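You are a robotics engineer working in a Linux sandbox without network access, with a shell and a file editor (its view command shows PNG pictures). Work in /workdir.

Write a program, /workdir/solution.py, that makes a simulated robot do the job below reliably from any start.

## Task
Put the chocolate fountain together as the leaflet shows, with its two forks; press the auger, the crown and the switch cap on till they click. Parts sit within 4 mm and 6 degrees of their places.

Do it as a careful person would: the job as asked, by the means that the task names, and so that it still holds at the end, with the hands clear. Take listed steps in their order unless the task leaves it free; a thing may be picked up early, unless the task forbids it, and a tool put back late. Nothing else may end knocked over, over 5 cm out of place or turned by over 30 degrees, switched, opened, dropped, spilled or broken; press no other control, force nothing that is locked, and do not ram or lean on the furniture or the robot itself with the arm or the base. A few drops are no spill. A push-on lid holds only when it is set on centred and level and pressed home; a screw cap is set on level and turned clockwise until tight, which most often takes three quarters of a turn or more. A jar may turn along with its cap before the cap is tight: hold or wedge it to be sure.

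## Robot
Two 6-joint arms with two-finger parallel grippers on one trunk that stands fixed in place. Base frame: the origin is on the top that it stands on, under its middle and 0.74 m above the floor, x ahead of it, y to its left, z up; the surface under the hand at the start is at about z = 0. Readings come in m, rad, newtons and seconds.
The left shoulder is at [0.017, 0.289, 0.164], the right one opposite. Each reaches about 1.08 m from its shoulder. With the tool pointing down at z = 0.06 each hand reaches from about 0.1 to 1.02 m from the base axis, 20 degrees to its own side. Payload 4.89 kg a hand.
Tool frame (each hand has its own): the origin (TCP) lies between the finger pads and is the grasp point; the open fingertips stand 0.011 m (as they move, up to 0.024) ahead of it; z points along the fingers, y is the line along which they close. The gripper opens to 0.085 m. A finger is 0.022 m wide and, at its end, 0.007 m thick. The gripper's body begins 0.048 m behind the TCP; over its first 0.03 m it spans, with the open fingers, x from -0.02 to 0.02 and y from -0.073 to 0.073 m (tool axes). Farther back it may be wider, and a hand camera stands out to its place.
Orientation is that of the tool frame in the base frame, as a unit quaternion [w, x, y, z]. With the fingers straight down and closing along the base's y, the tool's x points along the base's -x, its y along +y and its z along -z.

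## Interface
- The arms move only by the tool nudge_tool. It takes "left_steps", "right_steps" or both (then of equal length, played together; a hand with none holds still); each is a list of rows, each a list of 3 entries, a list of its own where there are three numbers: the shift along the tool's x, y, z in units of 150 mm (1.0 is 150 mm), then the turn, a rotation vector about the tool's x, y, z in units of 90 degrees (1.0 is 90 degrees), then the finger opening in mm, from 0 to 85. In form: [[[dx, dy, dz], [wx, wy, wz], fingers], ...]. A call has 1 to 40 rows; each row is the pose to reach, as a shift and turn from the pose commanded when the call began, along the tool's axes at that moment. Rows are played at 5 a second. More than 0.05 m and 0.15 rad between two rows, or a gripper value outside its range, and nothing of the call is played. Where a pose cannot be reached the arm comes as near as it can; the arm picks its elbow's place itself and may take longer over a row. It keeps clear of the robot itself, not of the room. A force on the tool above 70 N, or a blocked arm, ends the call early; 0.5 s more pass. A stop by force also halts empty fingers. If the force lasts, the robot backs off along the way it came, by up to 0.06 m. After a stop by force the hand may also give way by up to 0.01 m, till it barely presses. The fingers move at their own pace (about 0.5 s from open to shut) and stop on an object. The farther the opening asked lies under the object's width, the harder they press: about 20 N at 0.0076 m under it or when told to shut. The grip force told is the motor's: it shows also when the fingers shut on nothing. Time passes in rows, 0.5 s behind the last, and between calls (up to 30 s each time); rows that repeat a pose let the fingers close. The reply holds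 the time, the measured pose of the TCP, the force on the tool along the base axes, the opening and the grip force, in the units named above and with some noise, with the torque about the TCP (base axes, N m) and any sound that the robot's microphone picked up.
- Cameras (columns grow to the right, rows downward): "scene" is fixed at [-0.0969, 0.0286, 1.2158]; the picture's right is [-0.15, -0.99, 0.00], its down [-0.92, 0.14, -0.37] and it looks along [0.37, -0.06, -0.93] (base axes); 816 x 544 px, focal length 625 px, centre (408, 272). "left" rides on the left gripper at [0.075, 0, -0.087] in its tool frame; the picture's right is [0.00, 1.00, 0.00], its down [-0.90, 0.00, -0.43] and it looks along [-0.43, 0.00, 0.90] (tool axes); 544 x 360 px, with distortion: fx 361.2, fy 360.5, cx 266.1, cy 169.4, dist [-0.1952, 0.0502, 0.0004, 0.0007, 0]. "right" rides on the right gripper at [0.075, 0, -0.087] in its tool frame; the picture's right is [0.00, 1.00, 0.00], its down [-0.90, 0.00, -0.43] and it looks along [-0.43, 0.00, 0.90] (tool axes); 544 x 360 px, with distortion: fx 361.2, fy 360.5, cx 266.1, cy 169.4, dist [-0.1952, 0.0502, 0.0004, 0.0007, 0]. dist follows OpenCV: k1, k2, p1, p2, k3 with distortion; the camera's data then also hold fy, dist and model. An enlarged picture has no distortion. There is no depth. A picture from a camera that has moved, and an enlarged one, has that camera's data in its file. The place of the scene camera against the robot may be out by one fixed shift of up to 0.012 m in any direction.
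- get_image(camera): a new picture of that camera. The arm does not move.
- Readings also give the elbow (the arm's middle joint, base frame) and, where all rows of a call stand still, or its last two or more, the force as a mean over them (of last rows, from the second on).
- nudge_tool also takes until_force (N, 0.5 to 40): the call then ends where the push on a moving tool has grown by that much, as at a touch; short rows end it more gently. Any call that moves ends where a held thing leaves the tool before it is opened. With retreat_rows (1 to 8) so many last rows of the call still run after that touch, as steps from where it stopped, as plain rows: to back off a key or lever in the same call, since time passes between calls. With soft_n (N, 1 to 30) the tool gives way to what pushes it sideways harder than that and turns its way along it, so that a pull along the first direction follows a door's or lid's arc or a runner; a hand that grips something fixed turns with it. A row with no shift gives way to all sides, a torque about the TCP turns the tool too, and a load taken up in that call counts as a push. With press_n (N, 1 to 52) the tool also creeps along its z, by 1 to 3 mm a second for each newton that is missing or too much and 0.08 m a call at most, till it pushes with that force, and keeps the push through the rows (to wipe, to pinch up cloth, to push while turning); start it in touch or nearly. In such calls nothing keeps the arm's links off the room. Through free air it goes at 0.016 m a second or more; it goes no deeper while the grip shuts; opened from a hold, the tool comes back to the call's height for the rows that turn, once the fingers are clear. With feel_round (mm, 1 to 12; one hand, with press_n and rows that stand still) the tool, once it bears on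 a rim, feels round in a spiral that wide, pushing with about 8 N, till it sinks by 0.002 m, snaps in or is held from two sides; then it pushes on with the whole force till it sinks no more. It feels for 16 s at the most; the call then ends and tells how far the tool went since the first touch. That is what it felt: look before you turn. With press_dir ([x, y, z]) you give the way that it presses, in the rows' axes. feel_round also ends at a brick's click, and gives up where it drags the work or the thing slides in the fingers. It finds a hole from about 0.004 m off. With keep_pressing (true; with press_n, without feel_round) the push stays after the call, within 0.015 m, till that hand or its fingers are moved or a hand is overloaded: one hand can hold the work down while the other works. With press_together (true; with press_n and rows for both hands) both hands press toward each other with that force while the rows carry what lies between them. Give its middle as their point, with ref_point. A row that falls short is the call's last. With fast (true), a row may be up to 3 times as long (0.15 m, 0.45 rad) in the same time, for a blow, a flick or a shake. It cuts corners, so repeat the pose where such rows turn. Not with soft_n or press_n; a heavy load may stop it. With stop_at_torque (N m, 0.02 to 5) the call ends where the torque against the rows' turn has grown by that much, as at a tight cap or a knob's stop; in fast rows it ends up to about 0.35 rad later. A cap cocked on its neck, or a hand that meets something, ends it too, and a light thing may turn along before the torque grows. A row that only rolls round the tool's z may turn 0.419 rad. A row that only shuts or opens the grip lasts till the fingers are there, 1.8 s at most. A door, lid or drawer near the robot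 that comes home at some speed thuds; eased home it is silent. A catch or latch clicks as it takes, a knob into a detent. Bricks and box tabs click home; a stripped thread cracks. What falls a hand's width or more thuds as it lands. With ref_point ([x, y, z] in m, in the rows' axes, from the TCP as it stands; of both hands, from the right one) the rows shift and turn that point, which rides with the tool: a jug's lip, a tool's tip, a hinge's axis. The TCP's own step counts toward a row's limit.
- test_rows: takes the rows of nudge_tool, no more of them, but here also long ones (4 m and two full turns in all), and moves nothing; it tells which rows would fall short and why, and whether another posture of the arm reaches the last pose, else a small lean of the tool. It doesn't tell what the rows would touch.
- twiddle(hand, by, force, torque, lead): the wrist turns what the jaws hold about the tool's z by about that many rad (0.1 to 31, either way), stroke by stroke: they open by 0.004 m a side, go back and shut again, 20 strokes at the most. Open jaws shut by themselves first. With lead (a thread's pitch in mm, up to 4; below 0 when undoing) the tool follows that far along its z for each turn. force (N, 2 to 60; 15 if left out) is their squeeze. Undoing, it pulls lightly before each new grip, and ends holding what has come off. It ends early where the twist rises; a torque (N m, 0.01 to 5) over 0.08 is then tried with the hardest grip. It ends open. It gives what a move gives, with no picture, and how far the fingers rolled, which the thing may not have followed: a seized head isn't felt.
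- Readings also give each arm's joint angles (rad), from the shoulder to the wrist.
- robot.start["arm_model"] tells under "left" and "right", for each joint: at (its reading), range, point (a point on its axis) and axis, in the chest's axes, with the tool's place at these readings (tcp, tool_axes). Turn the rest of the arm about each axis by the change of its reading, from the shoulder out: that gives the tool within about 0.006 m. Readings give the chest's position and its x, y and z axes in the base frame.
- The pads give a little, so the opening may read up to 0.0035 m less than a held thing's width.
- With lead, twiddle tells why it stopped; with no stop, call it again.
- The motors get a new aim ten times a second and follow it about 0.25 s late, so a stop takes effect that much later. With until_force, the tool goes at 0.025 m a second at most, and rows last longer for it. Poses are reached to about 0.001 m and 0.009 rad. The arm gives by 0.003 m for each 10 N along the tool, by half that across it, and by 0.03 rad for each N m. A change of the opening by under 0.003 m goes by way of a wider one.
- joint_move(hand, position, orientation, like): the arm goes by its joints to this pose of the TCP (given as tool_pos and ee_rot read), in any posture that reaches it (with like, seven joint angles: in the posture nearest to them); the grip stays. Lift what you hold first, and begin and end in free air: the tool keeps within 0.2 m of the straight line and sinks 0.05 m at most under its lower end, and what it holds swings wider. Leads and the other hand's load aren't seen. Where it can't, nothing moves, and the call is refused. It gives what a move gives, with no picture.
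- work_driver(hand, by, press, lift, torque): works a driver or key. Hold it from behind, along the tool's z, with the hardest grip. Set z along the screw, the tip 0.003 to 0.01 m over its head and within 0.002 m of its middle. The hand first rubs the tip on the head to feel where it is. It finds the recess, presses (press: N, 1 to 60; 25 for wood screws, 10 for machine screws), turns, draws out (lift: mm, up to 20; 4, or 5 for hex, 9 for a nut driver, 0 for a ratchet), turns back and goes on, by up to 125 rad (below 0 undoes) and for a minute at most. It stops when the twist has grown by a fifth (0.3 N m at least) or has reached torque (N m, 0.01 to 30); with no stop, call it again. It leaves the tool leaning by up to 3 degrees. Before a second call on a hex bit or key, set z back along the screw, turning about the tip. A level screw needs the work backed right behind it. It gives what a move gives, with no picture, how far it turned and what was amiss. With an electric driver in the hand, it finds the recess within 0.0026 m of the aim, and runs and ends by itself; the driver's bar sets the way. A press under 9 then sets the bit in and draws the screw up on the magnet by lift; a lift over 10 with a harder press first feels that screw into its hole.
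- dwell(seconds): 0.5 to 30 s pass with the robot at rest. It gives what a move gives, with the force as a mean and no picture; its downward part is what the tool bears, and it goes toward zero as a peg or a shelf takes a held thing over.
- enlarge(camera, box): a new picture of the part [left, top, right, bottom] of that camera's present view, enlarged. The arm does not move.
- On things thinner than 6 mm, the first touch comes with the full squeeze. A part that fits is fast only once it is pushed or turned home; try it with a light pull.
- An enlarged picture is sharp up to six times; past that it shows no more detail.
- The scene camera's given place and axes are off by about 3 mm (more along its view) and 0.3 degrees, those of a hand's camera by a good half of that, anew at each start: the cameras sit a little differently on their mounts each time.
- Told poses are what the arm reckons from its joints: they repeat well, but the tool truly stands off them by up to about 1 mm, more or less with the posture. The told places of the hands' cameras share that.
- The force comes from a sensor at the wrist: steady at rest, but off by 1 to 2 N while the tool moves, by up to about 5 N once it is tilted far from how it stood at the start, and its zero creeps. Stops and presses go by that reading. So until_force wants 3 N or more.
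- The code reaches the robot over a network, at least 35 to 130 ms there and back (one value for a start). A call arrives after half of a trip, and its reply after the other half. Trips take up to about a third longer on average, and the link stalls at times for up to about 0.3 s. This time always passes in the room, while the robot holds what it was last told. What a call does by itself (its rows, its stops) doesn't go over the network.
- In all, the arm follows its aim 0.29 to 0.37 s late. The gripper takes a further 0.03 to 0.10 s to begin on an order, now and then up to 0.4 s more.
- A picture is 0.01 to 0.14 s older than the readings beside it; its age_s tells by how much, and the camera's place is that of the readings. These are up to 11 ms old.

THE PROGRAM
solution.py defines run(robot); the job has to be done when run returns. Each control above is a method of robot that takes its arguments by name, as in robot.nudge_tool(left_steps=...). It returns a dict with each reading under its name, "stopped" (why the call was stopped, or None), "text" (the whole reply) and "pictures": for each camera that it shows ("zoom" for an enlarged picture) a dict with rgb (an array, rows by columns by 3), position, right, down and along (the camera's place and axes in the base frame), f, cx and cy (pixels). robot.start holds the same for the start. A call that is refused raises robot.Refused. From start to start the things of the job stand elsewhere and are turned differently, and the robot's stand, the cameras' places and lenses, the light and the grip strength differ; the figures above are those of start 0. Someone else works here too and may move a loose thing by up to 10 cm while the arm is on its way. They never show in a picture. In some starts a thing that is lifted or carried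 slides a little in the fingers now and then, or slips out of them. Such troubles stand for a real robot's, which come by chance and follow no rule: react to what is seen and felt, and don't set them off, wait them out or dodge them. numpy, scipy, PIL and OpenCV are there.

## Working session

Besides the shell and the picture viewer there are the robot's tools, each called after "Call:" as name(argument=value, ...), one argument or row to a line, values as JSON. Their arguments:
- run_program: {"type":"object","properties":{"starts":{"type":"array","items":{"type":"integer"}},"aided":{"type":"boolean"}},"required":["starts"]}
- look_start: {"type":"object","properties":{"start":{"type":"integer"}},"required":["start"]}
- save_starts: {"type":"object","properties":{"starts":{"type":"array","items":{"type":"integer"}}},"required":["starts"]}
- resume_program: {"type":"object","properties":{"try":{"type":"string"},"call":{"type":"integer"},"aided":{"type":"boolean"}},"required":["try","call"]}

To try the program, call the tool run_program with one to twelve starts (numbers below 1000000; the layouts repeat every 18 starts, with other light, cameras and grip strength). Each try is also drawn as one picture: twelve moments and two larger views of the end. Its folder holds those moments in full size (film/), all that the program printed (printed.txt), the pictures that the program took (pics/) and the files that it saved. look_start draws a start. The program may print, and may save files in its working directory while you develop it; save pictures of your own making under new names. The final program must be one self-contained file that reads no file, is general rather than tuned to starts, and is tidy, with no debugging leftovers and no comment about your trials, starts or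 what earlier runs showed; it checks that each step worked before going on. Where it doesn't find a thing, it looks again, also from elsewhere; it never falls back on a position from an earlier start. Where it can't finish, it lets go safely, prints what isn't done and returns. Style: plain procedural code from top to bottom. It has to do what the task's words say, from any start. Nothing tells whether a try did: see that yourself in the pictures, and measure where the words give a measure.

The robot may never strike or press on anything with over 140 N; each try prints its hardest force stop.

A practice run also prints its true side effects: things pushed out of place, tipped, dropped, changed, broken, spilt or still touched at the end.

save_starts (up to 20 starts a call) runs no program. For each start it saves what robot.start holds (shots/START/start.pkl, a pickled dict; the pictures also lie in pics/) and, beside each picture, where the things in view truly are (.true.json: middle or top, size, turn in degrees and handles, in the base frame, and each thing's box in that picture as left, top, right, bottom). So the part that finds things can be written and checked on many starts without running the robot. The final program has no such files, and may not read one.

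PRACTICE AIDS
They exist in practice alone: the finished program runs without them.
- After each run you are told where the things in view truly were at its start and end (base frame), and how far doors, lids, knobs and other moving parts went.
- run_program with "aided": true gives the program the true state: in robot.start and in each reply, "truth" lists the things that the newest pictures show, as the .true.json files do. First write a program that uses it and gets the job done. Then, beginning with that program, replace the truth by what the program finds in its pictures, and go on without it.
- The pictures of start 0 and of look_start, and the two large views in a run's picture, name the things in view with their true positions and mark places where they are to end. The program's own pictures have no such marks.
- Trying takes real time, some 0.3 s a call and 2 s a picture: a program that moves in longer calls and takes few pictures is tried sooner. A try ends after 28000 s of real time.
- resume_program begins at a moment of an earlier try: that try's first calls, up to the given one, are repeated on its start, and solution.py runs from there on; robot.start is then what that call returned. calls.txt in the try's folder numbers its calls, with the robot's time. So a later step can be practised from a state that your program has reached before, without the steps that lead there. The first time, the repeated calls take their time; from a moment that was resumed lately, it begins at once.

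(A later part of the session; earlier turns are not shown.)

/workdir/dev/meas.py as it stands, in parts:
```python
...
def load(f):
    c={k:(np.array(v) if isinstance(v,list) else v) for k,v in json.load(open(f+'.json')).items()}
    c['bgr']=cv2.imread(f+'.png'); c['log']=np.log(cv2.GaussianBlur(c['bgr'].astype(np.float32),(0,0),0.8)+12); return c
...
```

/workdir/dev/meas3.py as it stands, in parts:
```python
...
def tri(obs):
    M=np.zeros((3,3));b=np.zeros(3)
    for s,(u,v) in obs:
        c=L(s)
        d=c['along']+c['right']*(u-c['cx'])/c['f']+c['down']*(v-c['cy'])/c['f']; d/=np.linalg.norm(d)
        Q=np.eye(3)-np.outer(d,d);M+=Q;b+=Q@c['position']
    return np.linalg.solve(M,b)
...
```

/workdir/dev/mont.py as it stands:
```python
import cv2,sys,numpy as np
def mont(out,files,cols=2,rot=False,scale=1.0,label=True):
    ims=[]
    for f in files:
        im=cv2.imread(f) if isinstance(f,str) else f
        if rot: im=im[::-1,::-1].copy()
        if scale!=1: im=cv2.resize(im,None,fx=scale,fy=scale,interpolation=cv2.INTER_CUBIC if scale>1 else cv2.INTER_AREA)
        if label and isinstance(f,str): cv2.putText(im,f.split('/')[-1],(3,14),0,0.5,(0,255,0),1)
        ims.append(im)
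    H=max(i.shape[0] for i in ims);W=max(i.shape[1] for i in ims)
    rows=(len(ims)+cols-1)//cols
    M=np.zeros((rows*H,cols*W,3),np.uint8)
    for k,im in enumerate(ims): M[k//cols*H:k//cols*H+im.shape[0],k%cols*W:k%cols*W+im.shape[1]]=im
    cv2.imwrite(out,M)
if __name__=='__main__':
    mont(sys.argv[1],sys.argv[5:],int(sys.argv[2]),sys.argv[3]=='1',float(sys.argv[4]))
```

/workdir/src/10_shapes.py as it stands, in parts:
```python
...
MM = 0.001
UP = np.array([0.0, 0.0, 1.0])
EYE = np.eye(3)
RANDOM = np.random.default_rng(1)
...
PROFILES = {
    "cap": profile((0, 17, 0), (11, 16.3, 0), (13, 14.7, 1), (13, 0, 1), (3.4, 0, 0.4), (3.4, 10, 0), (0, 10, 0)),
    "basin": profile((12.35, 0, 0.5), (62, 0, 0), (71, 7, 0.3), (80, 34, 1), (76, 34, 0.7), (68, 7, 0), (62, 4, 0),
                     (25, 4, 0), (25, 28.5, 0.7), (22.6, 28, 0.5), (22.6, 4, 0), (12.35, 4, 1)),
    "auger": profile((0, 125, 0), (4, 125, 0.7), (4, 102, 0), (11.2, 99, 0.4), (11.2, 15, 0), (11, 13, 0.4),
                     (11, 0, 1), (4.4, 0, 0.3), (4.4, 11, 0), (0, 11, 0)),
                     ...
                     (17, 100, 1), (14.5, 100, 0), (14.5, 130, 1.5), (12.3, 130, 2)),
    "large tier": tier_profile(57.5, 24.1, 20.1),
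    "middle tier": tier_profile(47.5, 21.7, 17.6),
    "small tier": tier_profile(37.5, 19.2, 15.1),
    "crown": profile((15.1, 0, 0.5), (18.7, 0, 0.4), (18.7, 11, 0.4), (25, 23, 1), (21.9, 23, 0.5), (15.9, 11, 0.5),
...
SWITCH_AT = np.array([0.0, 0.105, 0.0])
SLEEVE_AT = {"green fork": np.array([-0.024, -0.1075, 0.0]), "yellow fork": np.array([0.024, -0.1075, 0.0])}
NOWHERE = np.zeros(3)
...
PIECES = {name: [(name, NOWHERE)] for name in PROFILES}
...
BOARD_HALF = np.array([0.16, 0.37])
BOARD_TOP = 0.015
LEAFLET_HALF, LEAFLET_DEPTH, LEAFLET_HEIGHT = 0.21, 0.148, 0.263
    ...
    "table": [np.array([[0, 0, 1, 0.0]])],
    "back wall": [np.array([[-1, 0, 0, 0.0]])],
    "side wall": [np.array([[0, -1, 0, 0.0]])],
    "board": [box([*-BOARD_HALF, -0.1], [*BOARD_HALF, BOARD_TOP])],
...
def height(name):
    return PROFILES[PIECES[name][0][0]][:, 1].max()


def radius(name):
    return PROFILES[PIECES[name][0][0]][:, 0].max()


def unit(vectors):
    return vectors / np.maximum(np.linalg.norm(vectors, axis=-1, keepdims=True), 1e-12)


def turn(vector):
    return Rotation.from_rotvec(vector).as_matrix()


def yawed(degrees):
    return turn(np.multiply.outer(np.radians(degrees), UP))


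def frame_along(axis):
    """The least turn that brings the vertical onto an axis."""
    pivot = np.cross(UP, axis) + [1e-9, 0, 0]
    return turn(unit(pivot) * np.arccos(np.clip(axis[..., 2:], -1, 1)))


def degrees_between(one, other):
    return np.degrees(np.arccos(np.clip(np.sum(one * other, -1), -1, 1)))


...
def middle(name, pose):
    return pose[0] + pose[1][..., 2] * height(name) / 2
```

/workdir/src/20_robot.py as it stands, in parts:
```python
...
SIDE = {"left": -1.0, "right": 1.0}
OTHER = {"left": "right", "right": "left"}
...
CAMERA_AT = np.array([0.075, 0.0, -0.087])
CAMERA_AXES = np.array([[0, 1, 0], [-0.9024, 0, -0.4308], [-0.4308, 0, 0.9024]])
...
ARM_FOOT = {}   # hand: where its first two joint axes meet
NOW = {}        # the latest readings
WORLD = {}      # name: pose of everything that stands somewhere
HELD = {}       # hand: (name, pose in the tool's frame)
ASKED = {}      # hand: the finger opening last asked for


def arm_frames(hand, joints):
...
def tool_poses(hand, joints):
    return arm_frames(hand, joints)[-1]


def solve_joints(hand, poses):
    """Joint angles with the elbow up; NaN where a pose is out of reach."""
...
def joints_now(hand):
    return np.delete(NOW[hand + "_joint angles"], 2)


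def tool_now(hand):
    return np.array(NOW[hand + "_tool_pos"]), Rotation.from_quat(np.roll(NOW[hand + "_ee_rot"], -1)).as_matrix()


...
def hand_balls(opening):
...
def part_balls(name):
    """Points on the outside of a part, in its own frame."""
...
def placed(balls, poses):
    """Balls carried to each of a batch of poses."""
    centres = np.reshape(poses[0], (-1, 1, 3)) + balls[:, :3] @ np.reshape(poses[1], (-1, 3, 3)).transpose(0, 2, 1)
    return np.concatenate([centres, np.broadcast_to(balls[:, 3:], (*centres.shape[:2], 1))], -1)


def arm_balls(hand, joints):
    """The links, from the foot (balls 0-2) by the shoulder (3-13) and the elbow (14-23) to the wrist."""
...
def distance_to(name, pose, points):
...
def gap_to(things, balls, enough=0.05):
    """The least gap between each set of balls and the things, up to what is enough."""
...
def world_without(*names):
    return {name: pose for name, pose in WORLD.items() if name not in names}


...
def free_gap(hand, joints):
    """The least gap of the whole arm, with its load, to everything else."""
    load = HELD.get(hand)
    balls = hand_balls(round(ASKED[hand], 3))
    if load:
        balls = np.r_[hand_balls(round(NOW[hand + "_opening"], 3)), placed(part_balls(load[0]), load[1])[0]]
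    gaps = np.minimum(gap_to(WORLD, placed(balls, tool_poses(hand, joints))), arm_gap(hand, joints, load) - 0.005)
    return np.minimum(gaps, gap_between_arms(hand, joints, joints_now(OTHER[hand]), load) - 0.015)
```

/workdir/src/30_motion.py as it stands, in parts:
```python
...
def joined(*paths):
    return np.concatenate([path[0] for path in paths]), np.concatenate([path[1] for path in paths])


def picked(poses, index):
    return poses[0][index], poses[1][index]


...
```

View /workdir/tmp/a.png

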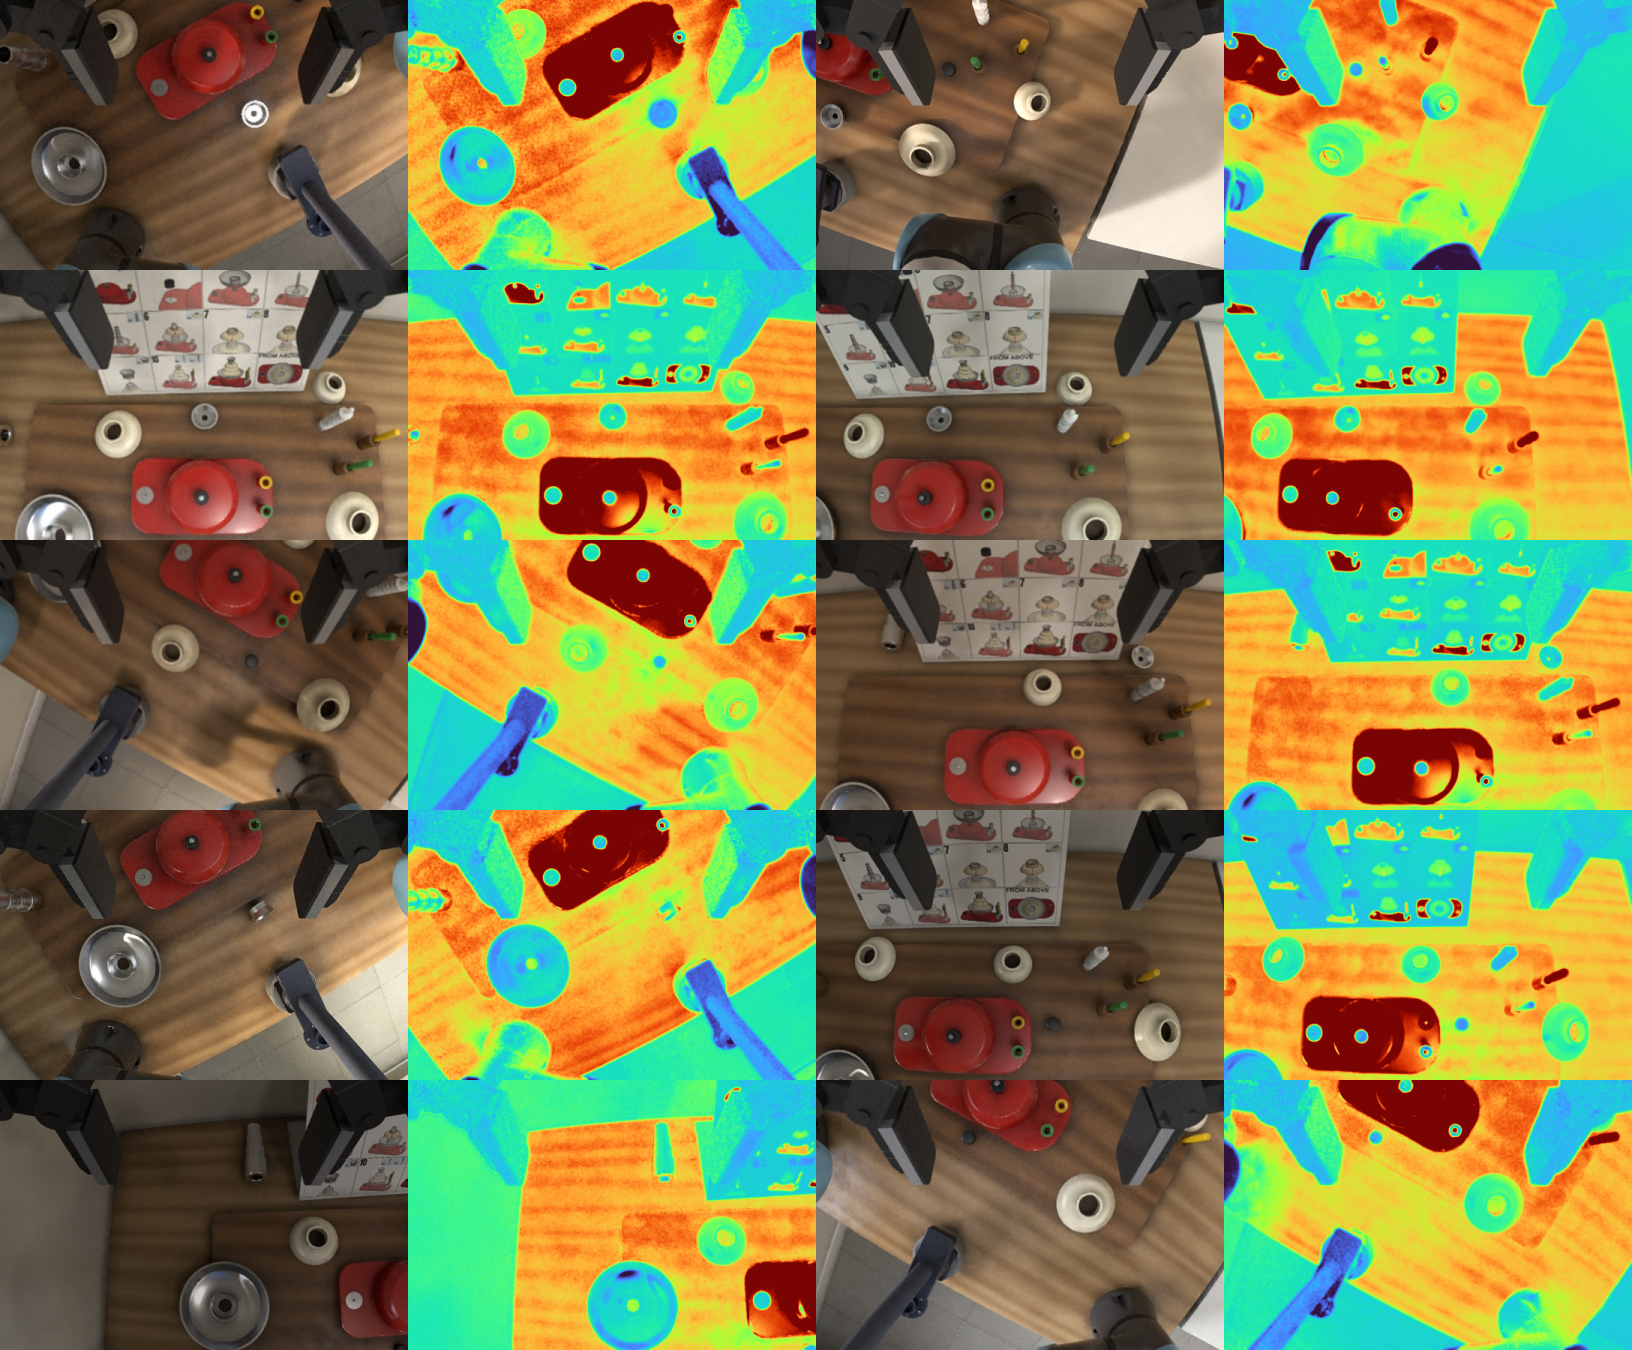

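```bash
cd /workdir/src; cat > 40_vision.py <<'E'
# ---------------------------------------------------------------------------
# Pictures
# ---------------------------------------------------------------------------

MOUNT = {hand: np.zeros(6) for hand in SIDE}    # each camera's shift and turn off its told place
WOOD = {}                                       # hand: the table's redness and brightness in its camera


def camera(view):
    error = MOUNT[view["hand"]]
    return view["position"] + error[:3] @ view["axes"] + BIAS[view["hand"]], turn(error[3:]).T @ view["axes"]


def project(view, points):
    """Columns, rows and depths."""
    eye, axes = camera(view)
    local = (points - eye.astype(points.dtype)) @ axes.T.astype(points.dtype)
    depth = np.maximum(local[..., 2], 0.01)
    x, y = np.clip(local[..., 0] / depth, -3, 3), np.clip(local[..., 1] / depth, -3, 3)
    if "dist" in view:
        k1, k2, p1, p2, k3 = map(float, view["dist"])
        square = x * x + y * y
        gain = 1 + square * (k1 + square * (k2 + square * k3)) + 2 * (p1 * y + p2 * x)
        x, y = x * gain + p2 * square, y * gain + p1 * square
    return view["f"] * x + view["cx"], view.get("fy", view["f"]) * y + view["cy"], depth


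def sample(image, columns, rows, blend=cv2.INTER_LINEAR):
    count = columns.size
    maps = np.zeros((2, -(-max(count, 1) // 1024) * 1024), np.float32)
    maps[:, :count] = columns.ravel(), rows.ravel()
    values = cv2.remap(image, *maps.reshape(2, -1, 1024), blend)
    return values.reshape(-1, *image.shape[2:])[:count].reshape(*columns.shape, *image.shape[2:])


def view_from(hand, picture):
    """A picture, with the depth at which the robot itself blocks each pixel."""
    view = dict(picture, hand=hand, axes=np.array([picture[key] for key in ("right", "down", "along")]), cache={})
    view["log"] = np.log(cv2.GaussianBlur(picture["rgb"].astype(np.float32), (0, 0), 0.7) + 10)
    pole = [(-0.232 * rise, 0, 0.11 + rise, 0.024) for rise in np.arange(0, 0.7, 0.025)]
    balls = [pole, [(x, 0, 0.103, 0.036) for x in np.linspace(-0.09, 0.045, 6)], [(0, 0, 0.03, 0.058)]]
    for side in SIDE:
        balls += [placed(hand_balls(round(NOW[side + "_opening"], 3))[:-2], tool_now(side))[0] + [0, 0, 0, 0.8 * MM],
                  arm_balls(side, joints_now(side))[0] + [0, 0, 0, 0.008]]
    balls = np.concatenate(balls)
    columns, rows, depths = project(view, balls[:, :3])
    view["blocked"] = np.full(view["log"].shape[:2], 9.0, np.float32)
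    for k in np.argsort(-depths):
        if depths[k] > balls[k, 3] + 0.02:
            cv2.circle(view["blocked"], (int(columns[k]), int(rows[k])), int(view["f"] * balls[k, 3] / depths[k]) + 1,
                       float(depths[k] - balls[k, 3]), -1)
    view["blocked"][[0, 1, -2, -1]] = view["blocked"][:, [0, 1, -2, -1]] = 0
    return view


def in_sight(view, columns, rows, depths):
    return depths < sample(view["blocked"], columns, rows, cv2.INTER_NEAREST)


def learn_wood(hand, views):
    pixels = np.concatenate([view["log"][view["blocked"] > 1][::7] for view in views if view["hand"] == hand])
    redness = pixels[:, 0] - pixels[:, 2]
    wood = (redness > np.percentile(redness, 40)) & (abs(pixels[:, 1] - pixels[:, ::2].mean(1)) < 0.12)
    WOOD[hand] = np.median(redness[wood]), np.median(pixels[wood, 1])


def colour_map(view, colour):
    """How much each pixel looks like this colour, from 0 to 1."""
    if colour not in view["cache"]:
        red, green, blue = cv2.split(view["log"])
        paleness, brightness = 1 - (red - blue) / WOOD[view["hand"]][0], green - WOOD[view["hand"]][1]
        greenness = green - (red + blue) / 2
        evidence = {"wood": (0.4 - paleness) / 0.2,
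                    "pale": (paleness - 0.3) / 0.25,
                    "cream": np.minimum((paleness - 0.2) / 0.2, (brightness + 0.15) / 0.3),
                    "white": np.minimum((paleness - 0.45) / 0.25, (brightness + 0.2) / 0.3),
                    "black": np.minimum((paleness - 0.45) / 0.25, -brightness / 0.4),
                    "red": (-greenness - 0.1) / 0.1,
                    "green": np.minimum((greenness - 0.14) / 0.1, (green - red + 0.04) / 0.1),
                    "yellow": np.minimum((greenness - 0.16) / 0.1, (red - green) / 0.08)}[colour]
        view["cache"][colour] = np.clip(0.5 + evidence, 0, 1).astype(np.float32)
    return view["cache"][colour]


def edge_map(view, blur):
    """The edges' directions as doubled angles, of length 1 at a strong edge; the blur is in pixels."""
    if blur not in view["cache"]:
        smooth = cv2.GaussianBlur(view["log"], (0, 0), 0.5 * blur)
        dx, dy = (cv2.Sobel(smooth, cv2.CV_32F, k, 1 - k) / 8 for k in (1, 0))
        xx, yy, xy = ((a * b).sum(-1) for a, b in ((dx, dx), (dy, dy), (dx, dy)))
        field = np.dstack([xx - yy, 2 * xy]) / (xx + yy + (0.1 / (1 + blur)) ** 2)[..., None]
        view["cache"][blur] = cv2.GaussianBlur(field, (0, 0), 0.5 * blur)
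    return view["cache"][blur]


# ---------------------------------------------------------------------------
# Outlines, and fitting them to pictures
# ---------------------------------------------------------------------------

COLOURS = {"cap": "black", "basin": "pale", "auger": "white", "tower": "pale", "large tier": "cream",
           "middle tier": "cream", "small tier": "cream", "crown": "pale", "green fork": "green",
           "yellow fork": "yellow", "motor": "red", "switch": "pale", "base": "red", "leaflet": "white",
           "board": "wood", "back wall": "wood", "side wall": "wood"}

# Things with straight edges: lines of corners along these, and points on their face.
LEAFLET_SIDE = np.array([LEAFLET_DEPTH, 0, LEAFLET_HEIGHT])
STRAIGHT = {
    "leaflet": ([[0.6 * LEAFLET_SIDE + [0, LEAFLET_HALF, 0], [0, LEAFLET_HALF, 0.002], [0, -LEAFLET_HALF, 0.002],
                  0.6 * LEAFLET_SIDE - [0, LEAFLET_HALF, 0]]],
                [[0.004, y, 0.008] for y in np.linspace(-0.2, 0.2, 12)]),
    "board": ([[[x, y, BOARD_TOP] for x, y in BOARD_HALF * [[1, 1], [1, -1], [-1, -1], [-1, 1], [1, 1]]]],
              [[0, 0.3, BOARD_TOP], [0, -0.3, BOARD_TOP]]),
    "back wall": ([[[0, -0.55, 0], [0, 0.55, 0]]], [[-0.015, y, 0] for y in np.linspace(-0.55, 0.55, 12)]),
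    "side wall": ([[[-0.25, 0, 0], [0.3, 0, 0]]], [[x, -0.015, 0] for x in np.linspace(-0.25, 0.3, 12)]),
}


def hidden_by(corners, points, eye):
    """Whether a round body stands between points and the eye, all in its own frame."""
    ray = unit(eye - points)
    climb = np.where(abs(ray[:, 2:]) < 1e-5, 1e-5, ray[:, 2:])
    (r, z), (dr, dz) = corners[:, :2].T, (np.roll(corners, -1, 0) - corners)[:, :2].T
    slope = (ray[:, :2] / climb)[:, None]
    start, along = points[:, None, :2] + slope * (z - points[:, 2:])[..., None], slope * dz[:, None]
    a, b, c = (along ** 2).sum(-1) - dr ** 2, (start * along).sum(-1) - r * dr, (start ** 2).sum(-1) - r ** 2
    with np.errstate(invalid="ignore", divide="ignore"):
        shares = (-b + np.sqrt(b * b - a * c) * [[[1]], [[-1]]]) / a
        return ((shares >= 0) & (shares <= 1) & ((z + shares * dz - points[:, 2:]) / climb > 0.5 * MM)).any((0, 2))


def round_outline(piece, eye):
    """The rims and flanks of a round piece as seen from an eye in its frame: points, tangents and weights."""
    corners = PROFILES[piece]
    bearing, distance = np.arctan2(eye[1], eye[0]), max(np.hypot(*eye[:2]), 1e-6)
    found = []
    for (r, z, weight), (next_r, next_z, _) in zip(corners, np.roll(corners, -1, 0)):
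        if weight:
            angles = bearing + np.linspace(0, 2 * np.pi, 24 + int(r / MM), endpoint=False)
            x, y, ones = np.cos(angles), np.sin(angles), np.ones(len(angles))
            found.append(np.c_[r * x, r * y, z * ones, -y, x, 0 * x, weight * np.sqrt(r) * 12 / len(angles) * ones])
        dr, dz = next_r - r, next_z - z
        if abs(dz) > 2 * MM and r > 0 and abs(r + (eye[2] - z) * dr / dz) < distance:
            length = np.hypot(dr, dz)
            count = 1 + int(length / 0.003)
            shares = (np.arange(count) + 0.5)[:, None] / count
            for angle in bearing + np.array([1, -1]) * np.arccos((r + (eye[2] - z) * dr / dz) / distance):
                spoke = np.array([np.cos(angle), np.sin(angle), 0])
                flank = dr * spoke + dz * UP
                found.append(np.c_[r * spoke + z * UP + shares * flank, np.tile(flank / length, (count, 1)),
                                   np.full(count, 10 * length / count)])
    found = np.concatenate(found)
    found[:, 6] *= np.linalg.norm(np.cross(found[:, 3:6], unit(eye - found[:, :3])), axis=1)
    return found[~hidden_by(corners, found[:, :3], eye)]


def straight_outline(name):
    found = []
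    for corners in np.array(STRAIGHT[name][0], float):
        for start, end in zip(corners, corners[1:]):
            points = np.linspace(start, end, int(np.linalg.norm(end - start) / 0.012))[1:-1]
            found.append(np.c_[points, np.tile(unit(end - start), (len(points), 1)), np.ones(len(points))])
    return np.concatenate(found)


def outline(name, pose, eye):
    local_eye = (eye - pose[0]) @ pose[1]
    found = np.concatenate([straight_outline(name)] if name in STRAIGHT else
                           [round_outline(piece, local_eye - offset) + np.r_[offset, 0, 0, 0, 0]
                            for piece, offset in PIECES[name]])
    return pose[0] + found[:, :3] @ pose[1].T, found[:, 3:6] @ pose[1].T, found[:, 6]


def unobstructed(points, eye, things):
    """Whether the lines of sight pass the things."""
    lengths = np.r_[np.arange(0.003, 0.04, 0.003), np.arange(0.04, 0.25, 0.006)]
    ray = eye - points
    trail = points[:, None] + np.minimum(lengths / np.linalg.norm(ray, axis=1)[:, None], 0.9)[..., None] * ray[:, None]
    clear, core = np.ones(len(points), bool), trail.mean(0)
    spread = np.linalg.norm(trail - core, axis=-1).max(0)
    for name, pose in things.items():
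        near = distance_to(name, pose, core) < spread
        clear &= np.all(distance_to(name, pose, trail[:, near]) > 0.5 * MM, axis=1)
    return clear


def evenly(rows, weights, count):
    marks = np.cumsum(weights)
    return rows[np.searchsorted(marks, (np.arange(count) + 0.5) / count * marks[-1])]


@lru_cache(None)
def templates(piece):
    """Edge points, their tangents and surface points, for eyes 0, 4, ... 180 degrees off the axis toward x."""
    corners = PROFILES[piece]
    skin = []
    for start, end in zip(corners[:, :2], np.roll(corners[:, :2], -1, 0)):
        count = 1 + int(np.linalg.norm(end - start) * (start[0] + end[0]) / 2 / radius(piece) * 1500)
        r, z = (start + RANDOM.uniform(0.15, 0.85, (count, 1)) * (end - start)).T
        angles = RANDOM.uniform(0, 2 * np.pi, count)
        dr, dz = unit(end - start)
        skin.append(np.c_[r * np.cos(angles), r * np.sin(angles), z, dz * np.cos(angles), dz * np.sin(angles),
                          np.full(count, -dr)])
    skin = np.concatenate(skin)
    edges, faces = [], []
    for angle in np.radians(np.arange(0, 181, 4)):
        toward = np.array([np.sin(angle), 0, np.cos(angle)])
        eye = 0.35 * toward + height(piece) / 2 * UP
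        found = round_outline(piece, eye)
        edges.append(evenly(found[:, :6], found[:, 6], 72))
        faces.append(evenly(skin[:, :3], abs(skin[:, 3:] @ toward) * ~hidden_by(corners, skin[:, :3], eye), 24))
    return np.float32(edges), np.float32(faces)


def posed_templates(name, poses, eye, every):
    """Edge points, tangents and surface points in the room, for a batch of poses."""
    places, axes = poses
    if name in STRAIGHT:
        edges, faces = straight_outline(name)[None, ::every], np.array(STRAIGHT[name][1])[None]
    else:
        z, toward = axes[..., 2], unit(eye - middle(name, poses))
        y = unit(np.cross(z, toward) + 1e-7)
        axes = np.stack([np.cross(y, z), y, z], -1)
        index = np.round(degrees_between(z, toward) / 4).astype(int)
        edges, faces = (table[:, ::every][index] for table in templates(PIECES[name][0][0]))
    places, axes = np.float32(places[:, None]), np.float32(axes.transpose(0, 2, 1))
    return places + np.float32(edges[..., :3]) @ axes, np.float32(edges[..., 3:6]) @ axes, places + np.float32(faces) @ axes


def rate(name, poses, views, grain, every=1):
    """How well each pose agrees with the pictures' edges and colours, at a coarseness in metres."""
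    if name == "base":
        return sum(rate(piece, (poses[0] + poses[1] @ offset, poses[1]), views, grain, every)
                   for piece, offset in PIECES[name]) / len(PIECES[name])
    sums = np.zeros((4, len(poses[0])))
    for view in views:
        columns, rows, depths = project(view, poses[0])
        margin = 9999 if name in STRAIGHT else view["f"] * 0.1 / depths
        near = np.flatnonzero((abs(columns - 272) < 272 + margin) & (abs(rows - 180) < 180 + margin))
        if not len(near):
            continue
        blur = float(2 ** np.clip(np.round(np.log2(grain * view["f"] / np.median(depths[near]))), 0, 4))
        for batch in np.array_split(near, 1 + len(near) // 4000):
            points, tangents, faces = posed_templates(name, picked(poses, batch), camera(view)[0], every)
            at, ahead, on_face = project(view, points), project(view, points + tangents * MM), project(view, faces)
            du, dv = ahead[0] - at[0], ahead[1] - at[1]
            field, seen = sample(edge_map(view, blur), *at[:2]), in_sight(view, *at)
            agree = (field[..., 0] * (dv * dv - du * du) - field[..., 1] * 2 * du * dv) / (du * du + dv * dv + 1e-9)
            face_seen = in_sight(view, *on_face)
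            tint = sample(colour_map(view, COLOURS[name]), *on_face[:2]) if name in COLOURS else 1
            sums[:, batch] += (agree * seen).mean(1), seen.mean(1), (tint * face_seen).mean(1), face_seen.mean(1)
    return sums[0] / (sums[1] + 0.25) * (0.25 + 0.75 * sums[2] / (sums[3] + 0.01))


def slack(shift, lean=0.0, spin=0.0, axes=EYE):
    """How far a pose may be off, as columns of (shift, turn); the angles are in degrees."""
    sizes = np.r_[np.ones(3) * shift, np.radians(np.r_[np.ones(2) * lean, spin])]
    return np.kron(np.eye(2), axes) * sizes


def nudged(pose, change, pivot):
    spin = turn(change[..., 3:])
    return pivot + change[..., :3] + spin @ (pose[0] - pivot), spin @ pose[1]


def pivot_of(name, pose):
    return middle(name, pose) if name in PIECES else pose[0]


def climb(name, pose, views, freedom, grains, pivot=None):
    """Random search round a pose, ever finer; gives the best pose and its rating."""
    pivot = pivot_of(name, pose) if pivot is None else pivot
    best, spread = np.zeros(6), np.eye(6)
    for grain in np.repeat(grains, 2):
        tries = best + np.r_[np.zeros((1, 6)), RANDOM.normal(size=(250, 6)) @ spread]
        ratings = rate(name, nudged(pose, tries @ freedom.T, pivot), views, grain)
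        order = np.argsort(0.004 * (tries ** 2).sum(1) - ratings)[:25]
        best, spread = tries[order[:4]].mean(0), (tries[order] - tries[order].mean(0)).T
        spread = np.linalg.cholesky(spread @ spread.T / 25 + 1e-4 * np.eye(6)).T
    return nudged(pose, freedom @ best, pivot), ratings[order[0]]


def edges_across(name, pose, view, reach, things):
    """Looks across the outline; gives its points, normals and weights, and the offsets and strengths of edges."""
    eye = camera(view)[0]
    points, tangents, weights = outline(name, pose, eye)
    keep = in_sight(view, *project(view, points))
    share = weights[keep].sum() / weights.sum()
    if share < 0.15:
        return None
    keep[keep] = unobstructed(points[keep], eye, things)
    if keep.sum() < 12:
        return None
    points, tangents, weights = points[keep], tangents[keep], weights[keep] / weights.sum()
    normals = unit(np.cross(tangents, points - eye))
    pixel = np.median(project(view, points)[2]) / view["f"]
    step = max(0.6 * pixel, 0.08 * MM)
    offsets = np.arange(-int(reach / step) - 6, int(reach / step) + 7) * step
    grid = (points[:, None, None] + offsets[:, None, None] * normals[:, None, None]
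            + np.linspace(-1, 1, 5)[:, None] * min(3 * pixel, 1.2 * MM) * tangents[:, None, None])
    values = sample(view["log"], *project(view, grid)[:2]).mean(2)
    slopes = np.linalg.norm(values[:, 3:] - values[:, :-3], axis=-1)
    before, here, after = slopes[:, :-2], slopes[:, 1:-1], slopes[:, 2:]
    peaks = (here > before) & (here >= after)
    where = offsets[2:-3] + step * (0.5 + (after - before) / np.maximum(4 * here - 2 * before - 2 * after, 1e-9))
    return points, normals, weights, np.where(peaks, where, 1.0), peaks * here ** 2 / (here ** 2 + 0.07 ** 2), pixel


def fit(name, pose, views, freedom, pivot=None, calibrate=None):
    """Least squares on the nearest edges; gives the pose and the share of the outline that lies on edges.

    With `calibrate` (a hand), that camera's mount is fitted as well."""
    pivot = pivot_of(name, pose) if pivot is None else pivot
    things = world_without(name, "table", "back wall", "side wall")
    mount_slack = np.r_[np.full(3, 1.5 * MM), np.full(3, 0.003)] * bool(calibrate)
    solution, fitted, quality = np.zeros(12), pose, 0.0
    for reach in (4 * MM, 3 * MM, 2 * MM, 1 * MM) if calibrate else (2 * MM, 1 * MM, 0.6 * MM):
        found = []
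        for view in views:
            edges = edges_across(name, fitted, view, reach, things)
            if edges:
                (points, normals, *rest), (eye, axes) = edges, camera(view)
                gains = np.c_[np.c_[normals, np.cross(points - pivot, normals)] @ freedom,
                              np.c_[normals @ axes.T, np.cross(points - eye, normals) @ axes.T] * -mount_slack]
                found.append((gains, gains @ solution, *rest))
        if not found:
            return pose, 0.0
        for width in reach * np.array([0.6, 0.5, 0.4, 0.3, 0.3]):
            matrix, pull, matched = np.eye(12), np.zeros(12), np.zeros(2)
            for gains, before, weights, where, strengths, pixel in found:
                wanted = where + before[:, None]
                votes = strengths * np.exp(-0.5 * ((wanted - (gains @ solution)[:, None]) / np.hypot(width, pixel / 2)) ** 2)
                trust = 40 * weights / (votes.sum(1) + 0.15) / ((0.25 * MM) ** 2 + pixel ** 2 / 4)
                matrix += gains.T @ (gains * (trust * votes.sum(1))[:, None])
                pull += gains.T @ (trust * (votes * wanted).sum(1))
                matched += weights @ votes.max(1), weights.sum()
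            solution, quality = np.linalg.solve(matrix, pull), matched[0] / (matched[1] + 0.05)
        fitted = nudged(pose, freedom @ solution[:6], pivot)
        if calibrate:
            MOUNT[calibrate] = solution[6:] * mount_slack
    return fitted, quality


E
cat > 50_find.py <<'E'
# ---------------------------------------------------------------------------
# Finding things
# ---------------------------------------------------------------------------

SEARCH_ORDER = ["basin", "large tier", "middle tier", "small tier", "green fork", "yellow fork", "auger", "cap",
                "tower", "crown"]


def grid(xs, ys, z=0.0):
    return np.stack(np.broadcast_arrays(xs[:, None], ys, z), -1).reshape(-1, 3)


def axes_at(lean, count):
    bearings = np.arange(count) * 2 * np.pi / count
    lean = np.radians(lean)
    return np.c_[np.sin(lean) * np.cos(bearings), np.sin(lean) * np.sin(bearings), np.full(count, np.cos(lean))]


def resting_ways(name):
    """The ways in which a part may stand or lie, as (lean in degrees, bearings to try), the upright ones first."""
    if height(name) > 0.1:
        return [(0, 1)], [(92, 32), (180, 1)]
    if radius(name) > 0.03:
        return [(0, 1), (13, 6)], [(30, 10), (155, 8), (180, 1)]
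    return [(0, 1)], [(30, 8), (60, 12), (88, 14), (118, 12), (150, 8), (180, 1)]


def resting_height(name, lean):
    """How high a part's middle is over what it rests on."""
    r, z = PROFILES[PIECES[name][0][0]][:, :2].T
    return np.max(r * np.sin(np.radians(lean)) - (z - height(name) / 2) * np.cos(np.radians(lean)))


def ground_under(points):
    if "board" not in WORLD:
        return np.full(len(points), BOARD_TOP)
    return BOARD_TOP * (distance_to("board", WORLD["board"], points * [1, 1, 0]) < 0)


def coloured(name, points, views, size):
    """Whether the pictures show the part's colour within some size of these points."""
    votes, looks = np.zeros((2, len(points)))
    for view in views:
        columns, rows, depths = project(view, points)
        seen = in_sight(view, columns, rows, depths)
        if seen.any():
            span = 1 + 2 * int(min(size * view["f"] / np.median(depths[seen]), 60))
            spread = cv2.dilate(cv2.blur(colour_map(view, COLOURS[name]), (3, 3)), np.ones((span, span), np.uint8))
            votes, looks = votes + seen * sample(spread, columns, rows), looks + seen
    return votes > 0.55 * looks + 0.01


def best_apart(name, poses, ratings, count):
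    """The best few poses that differ from one another."""
    chosen, centres = [], pivot_of(name, poses)
    for k in np.argsort(-ratings)[:400]:
        if all(np.linalg.norm(centres[k] - centres[j]) > 0.012 or np.abs(poses[1][k] - poses[1][j]).max() > 0.5
               for j in chosen):
            chosen.append(k)
    return [picked(poses, k) for k in chosen[:count]]


def candidates(name, spots, ways, views):
    """Rated poses of a part whose middle is over one of the spots, the best first."""
    others = world_without(name, "table", "board", name.replace("fork", "holder"))
    tries = []
    for lean, count in ways:
        centres = spots + (ground_under(spots) + resting_height(name, lean))[:, None] * UP
        centres = centres[coloured(name, centres, views, 0.5 * radius(name))]
        for other, pose in others.items():
            centres = centres[distance_to(other, pose, centres) > 0.004]
        for axis in axes_at(lean, count):
            tries.append((centres - axis * height(name) / 2, np.broadcast_to(frame_along(axis), (len(centres), 3, 3))))
    poses = joined(*tries)
    if len(poses[0]) > 3000:
        poses = picked(poses, np.argsort(-rate(name, poses, views, 3 * MM, every=3))[:3000])
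    found = []
    for pose in best_apart(name, poses, rate(name, poses, views, 3 * MM), 3 + len(ways)):
        freedom = slack([3 * MM, 3 * MM, 4 * MM], 3 if height(name) > 0.1 else 8, 3 * (pose[1][2, 2] < 0.5))
        pose, rating = climb(name, pose, views, freedom, [3 * MM, 1.5 * MM, 1 * MM])
        if gap_to(others, placed(part_balls(name), pose))[0] > -0.006:
            found.append((rating, pose))
    return sorted(found, key=lambda entry: -entry[0])


def search(name, views, spots=None):
    """Looks for a part in the pictures, upright at first and then in any other way."""
    spots = grid(np.arange(-0.1, 0.8, 0.005), np.arange(-0.7, 0.72, 0.005)) if spots is None else spots
    upright, fallen = resting_ways(name)
    found = candidates(name, spots, upright, views)
    if not found or found[0][0] < 0.42:
        found = sorted(found + candidates(name, spots, fallen, views), key=lambda entry: -entry[0])
    return found


def find_flat(name, spots, yaws, views):
    """Finds a thing that can only be shifted and turned on the level."""
    poses = np.repeat(spots, len(yaws), 0), np.tile(yawed(yaws), (len(spots), 1, 1))
    tries = best_apart(name, poses, rate(name, poses, views, 6 * MM, every=2), 4)
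    return max((climb(name, pose, views, slack([5 * MM, 5 * MM, 0], spin=1.5), [3 * MM, 1.5 * MM]) for pose in tries),
               key=lambda entry: entry[1])


def find_room(views):
    """Finds the base, the board under it, the leaflet and the two walls."""
    spots = grid(np.arange(0.1, 0.6, 0.006), np.arange(-0.35, 0.35, 0.006), BOARD_TOP)
    spots = spots[coloured("motor", spots + 0.058 * UP, views, 0.02)]
    if not len(spots):
        return False
    hub = find_flat("motor", spots, np.zeros(1), views)[0][0]
    WORLD["base"], rating = find_flat("base", hub[None], np.arange(0, 360, 2.0), views)
    near = np.arange(-0.1, 0.1, 0.008)
    yaws = np.arange(-8, 9, 2.0)
    for name, spots in (("board", grid(near, near) + hub * [1, 1, 0]),
                        ("leaflet", grid(np.arange(0.1, 0.35, 0.008), 2.5 * near) + hub * [1, 1, 0]),
                        ("back wall", grid(hub[0] + np.arange(0.25, 0.6, 0.004), hub[1:2])),
                        ("side wall", grid(hub[:1], np.arange(0.48, 0.85, 0.004)))):
        WORLD[name] = find_flat(name, spots, yaws, views)[0]
    return rating > 0.2


E
python3 - <<'E'
import re
s=open('20_robot.py').read()
s=s.replace('''ASKED = {}      # hand: the finger opening last asked for
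''','''ASKED = {}      # hand: the finger opening last asked for
BIAS = {hand: np.zeros(3) for hand in SIDE}     # what each arm's told places are off by, near the fountain
''')
s=s.replace('''    return np.array(NOW[hand + "_tool_pos"]), Rotation''','''    return NOW[hand + "_tool_pos"] + BIAS[hand], Rotation''')
open('20_robot.py','w').write(s)
E
cat > ../dev/off.py <<'E'
import glob,json,pickle,time,sys,os
for f in sorted(glob.glob('/workdir/src/*.py')): exec(compile(open(f).read(),f,'exec'))
sys.path.insert(0,'/workdir/dev')
from mont import mont
np.set_printoptions(precision=4,suppress=True,linewidth=170)
ARM_FOOT.update(left=np.array([0.06,0.42,0.164]),right=np.array([0.06,-0.42,0.164]))
ASKED.update(left=0.085,right=0.085)
def reset():
    WORLD.clear(); HELD.clear(); WORLD.update(table=(NOWHERE,EYE),mast=(NOWHERE,EYE))
    for h in SIDE: MOUNT[h]=np.zeros(6); BIAS[h]=np.zeros(3)
def set_arm(h,q):
    p,A=tool_poses(h,q); NOW[h+'_tool_pos']=p[0]; NOW[h+'_ee_rot']=np.roll(Rotation.from_matrix(A[0]).as_quat(),1); NOW[h+'_joint angles']=np.insert(q,2,0); NOW[h+'_opening']=0.085
def file_view(f,hand=None):
    hand=hand or ('left' if 'left' in f else 'right')
    c={k:(np.array(v) if isinstance(v,list) else v) for k,v in json.load(open(f[:-4]+'.json')).items()}
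    c['rgb']=cv2.imread(f)[...,::-1].copy()
    A=np.array([c['right'],c['down'],c['along']]).T@CAMERA_AXES
    set_arm(hand,solve_joints(hand,(c['position']-A@CAMERA_AT,A))[0]); set_arm(OTHER[hand],np.array([0,-.55,1.75,1.2,1.57,0]))
    return view_from(hand,c)
def draw(view,things,mask=False):
    im=(255*(view['rgb'][...,::-1]/255.)**0.75).astype(np.uint8).copy()
    if mask: im[view['blocked']<1,0]=160
    for n,p in things:
        if n not in PIECES and n not in STRAIGHT or n=='mast': continue
        P=outline(n,p,camera(view)[0])[0]; u,v,d=project(view,P); k=in_sight(view,u,v,d)
        for a,b in zip(u[k],v[k]): cv2.circle(im,(int(a*16),int(b*16)),9,(0,255,0),-1,cv2.LINE_AA,4)
    return im
NAMES={'fountain basin':'basin','fountain tower':'tower','fountain crown':'crown','switch cap':'cap','fountain base':'base','walnut board':'board','fountain leaflet':'leaflet'}
def truth(s):
    T={}
    for c in ['scene','left','right']:
        for t in json.load(open(f'/workdir/shots/{s%18}/pics/000_{c}.true.json'))['things']:
            T[NAMES.get(t['name'],t['name'])+(str(t['centre']) if 'fork' in t['name'] else '')]=t
    fk=sorted([k for k in T if 'fork' in k],key=lambda k:T[k]['centre'][0])
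    if len(fk)==2: T['green fork'],T['yellow fork']=T.pop(fk[0]),T.pop(fk[1])
    return T
E
cat > ../dev/t1.py <<'E'
exec(open('/workdir/dev/off.py').read())
for s in map(int,sys.argv[1:]):
    reset(); T=truth(s)
    views=[file_view(f) for f in sorted(glob.glob(f'runs/006_start{s}/pics/*t.png'))[2:]]
    for h in SIDE: learn_wood(h,views)
    t=time.time(); ok=find_room(views); print('start',s,ok,'%.1fs'%(time.time()-t),WOOD)
    print('  ',[(n,(WORLD[n][0]*1000).round().astype(int).tolist(),round(float(np.degrees(np.arctan2(WORLD[n][1][1,0],WORLD[n][1][0,0]))),1)) for n in ('base','board','leaflet','back wall','side wall')],T.get('leaflet',{}).get('centre'))
    for n in SEARCH_ORDER:
        t=time.time(); F=search(n,views)
        if not F: print('  ',n,'none'); continue
        WORLD[n]=F[0][1]; c=middle(n,WORLD[n])
        print('   %-12s'%n,'%.1fs'%(time.time()-t),np.round([f[0] for f in F[:4]],2),'err',((c-T[n]['centre'])*1000).round(0) if n in T else c,'tilt %.0f'%degrees_between(WORLD[n][1][:,2],UP),T.get(n,{}).get('tilt'))
    mont(f'tmp/s{s}.png',[draw(v,WORLD.items(),True) for v in views],3,True)
E
cd ..; python3 dev/t1.py 0 5 9
```

```text
Traceback (most recent call last):
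  File "/workdir/dev/t1.py", line 6, in <module>
    t=time.time(); ok=find_room(views); print('start',s,ok,'%.1fs'%(time.time()-t),WOOD)
                      ~~~~~~~~~^^^^^^^
  File "/workdir/src/50_find.py", line 110, in find_room
    hub = find_flat("motor", spots, np.zeros(1), views)[0][0]
          ~~~~~~~~~^^^^^^^^^^^^^^^^^^^^^^^^^^^^^^^^^^^^
  File "/workdir/src/50_find.py", line 99, in find_flat
    tries = best_apart(name, poses, rate(name, poses, views, 6 * MM, every=2), 4)
                                    ~~~~^^^^^^^^^^^^^^^^^^^^^^^^^^^^^^^^^^^^^
  File "/workdir/src/40_vision.py", line 243, in rate
    points, tangents, faces = posed_templates(name, picked(poses, batch), camera(view)[0], every)
                              ~~~~~~~~~~~~~~~^^^^^^^^^^^^^^^^^^^^^^^^^^^^^^^^^^^^^^^^^^^^^^^^^^^^
  File "/workdir/src/40_vision.py", line 224, in posed_templates
    edges, faces = (table[:, ::every][index] for table in templates(PIECES[name][0][0]))
                                                          ~~~~~~~~~^^^^^^^^^^^^^^^^^^^^
  File "/workdir/src/40_vision.py", line 209, in templates
    edges.append(evenly(found[:, :6], found[:, 6], 72))
                 ~~~~~~^^^^^^^^^^^^^^^^^^^^^^^^^^^^^^^
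  File "/workdir/src/40_vision.py", line 188, in evenly
    return rows[np.searchsorted(marks, (np.arange(count) + 0.5) / count * marks[-1])]
                                                                          ~~~~~^^^^
IndexError: index -1 is out of bounds for axis 0 with size 0
```

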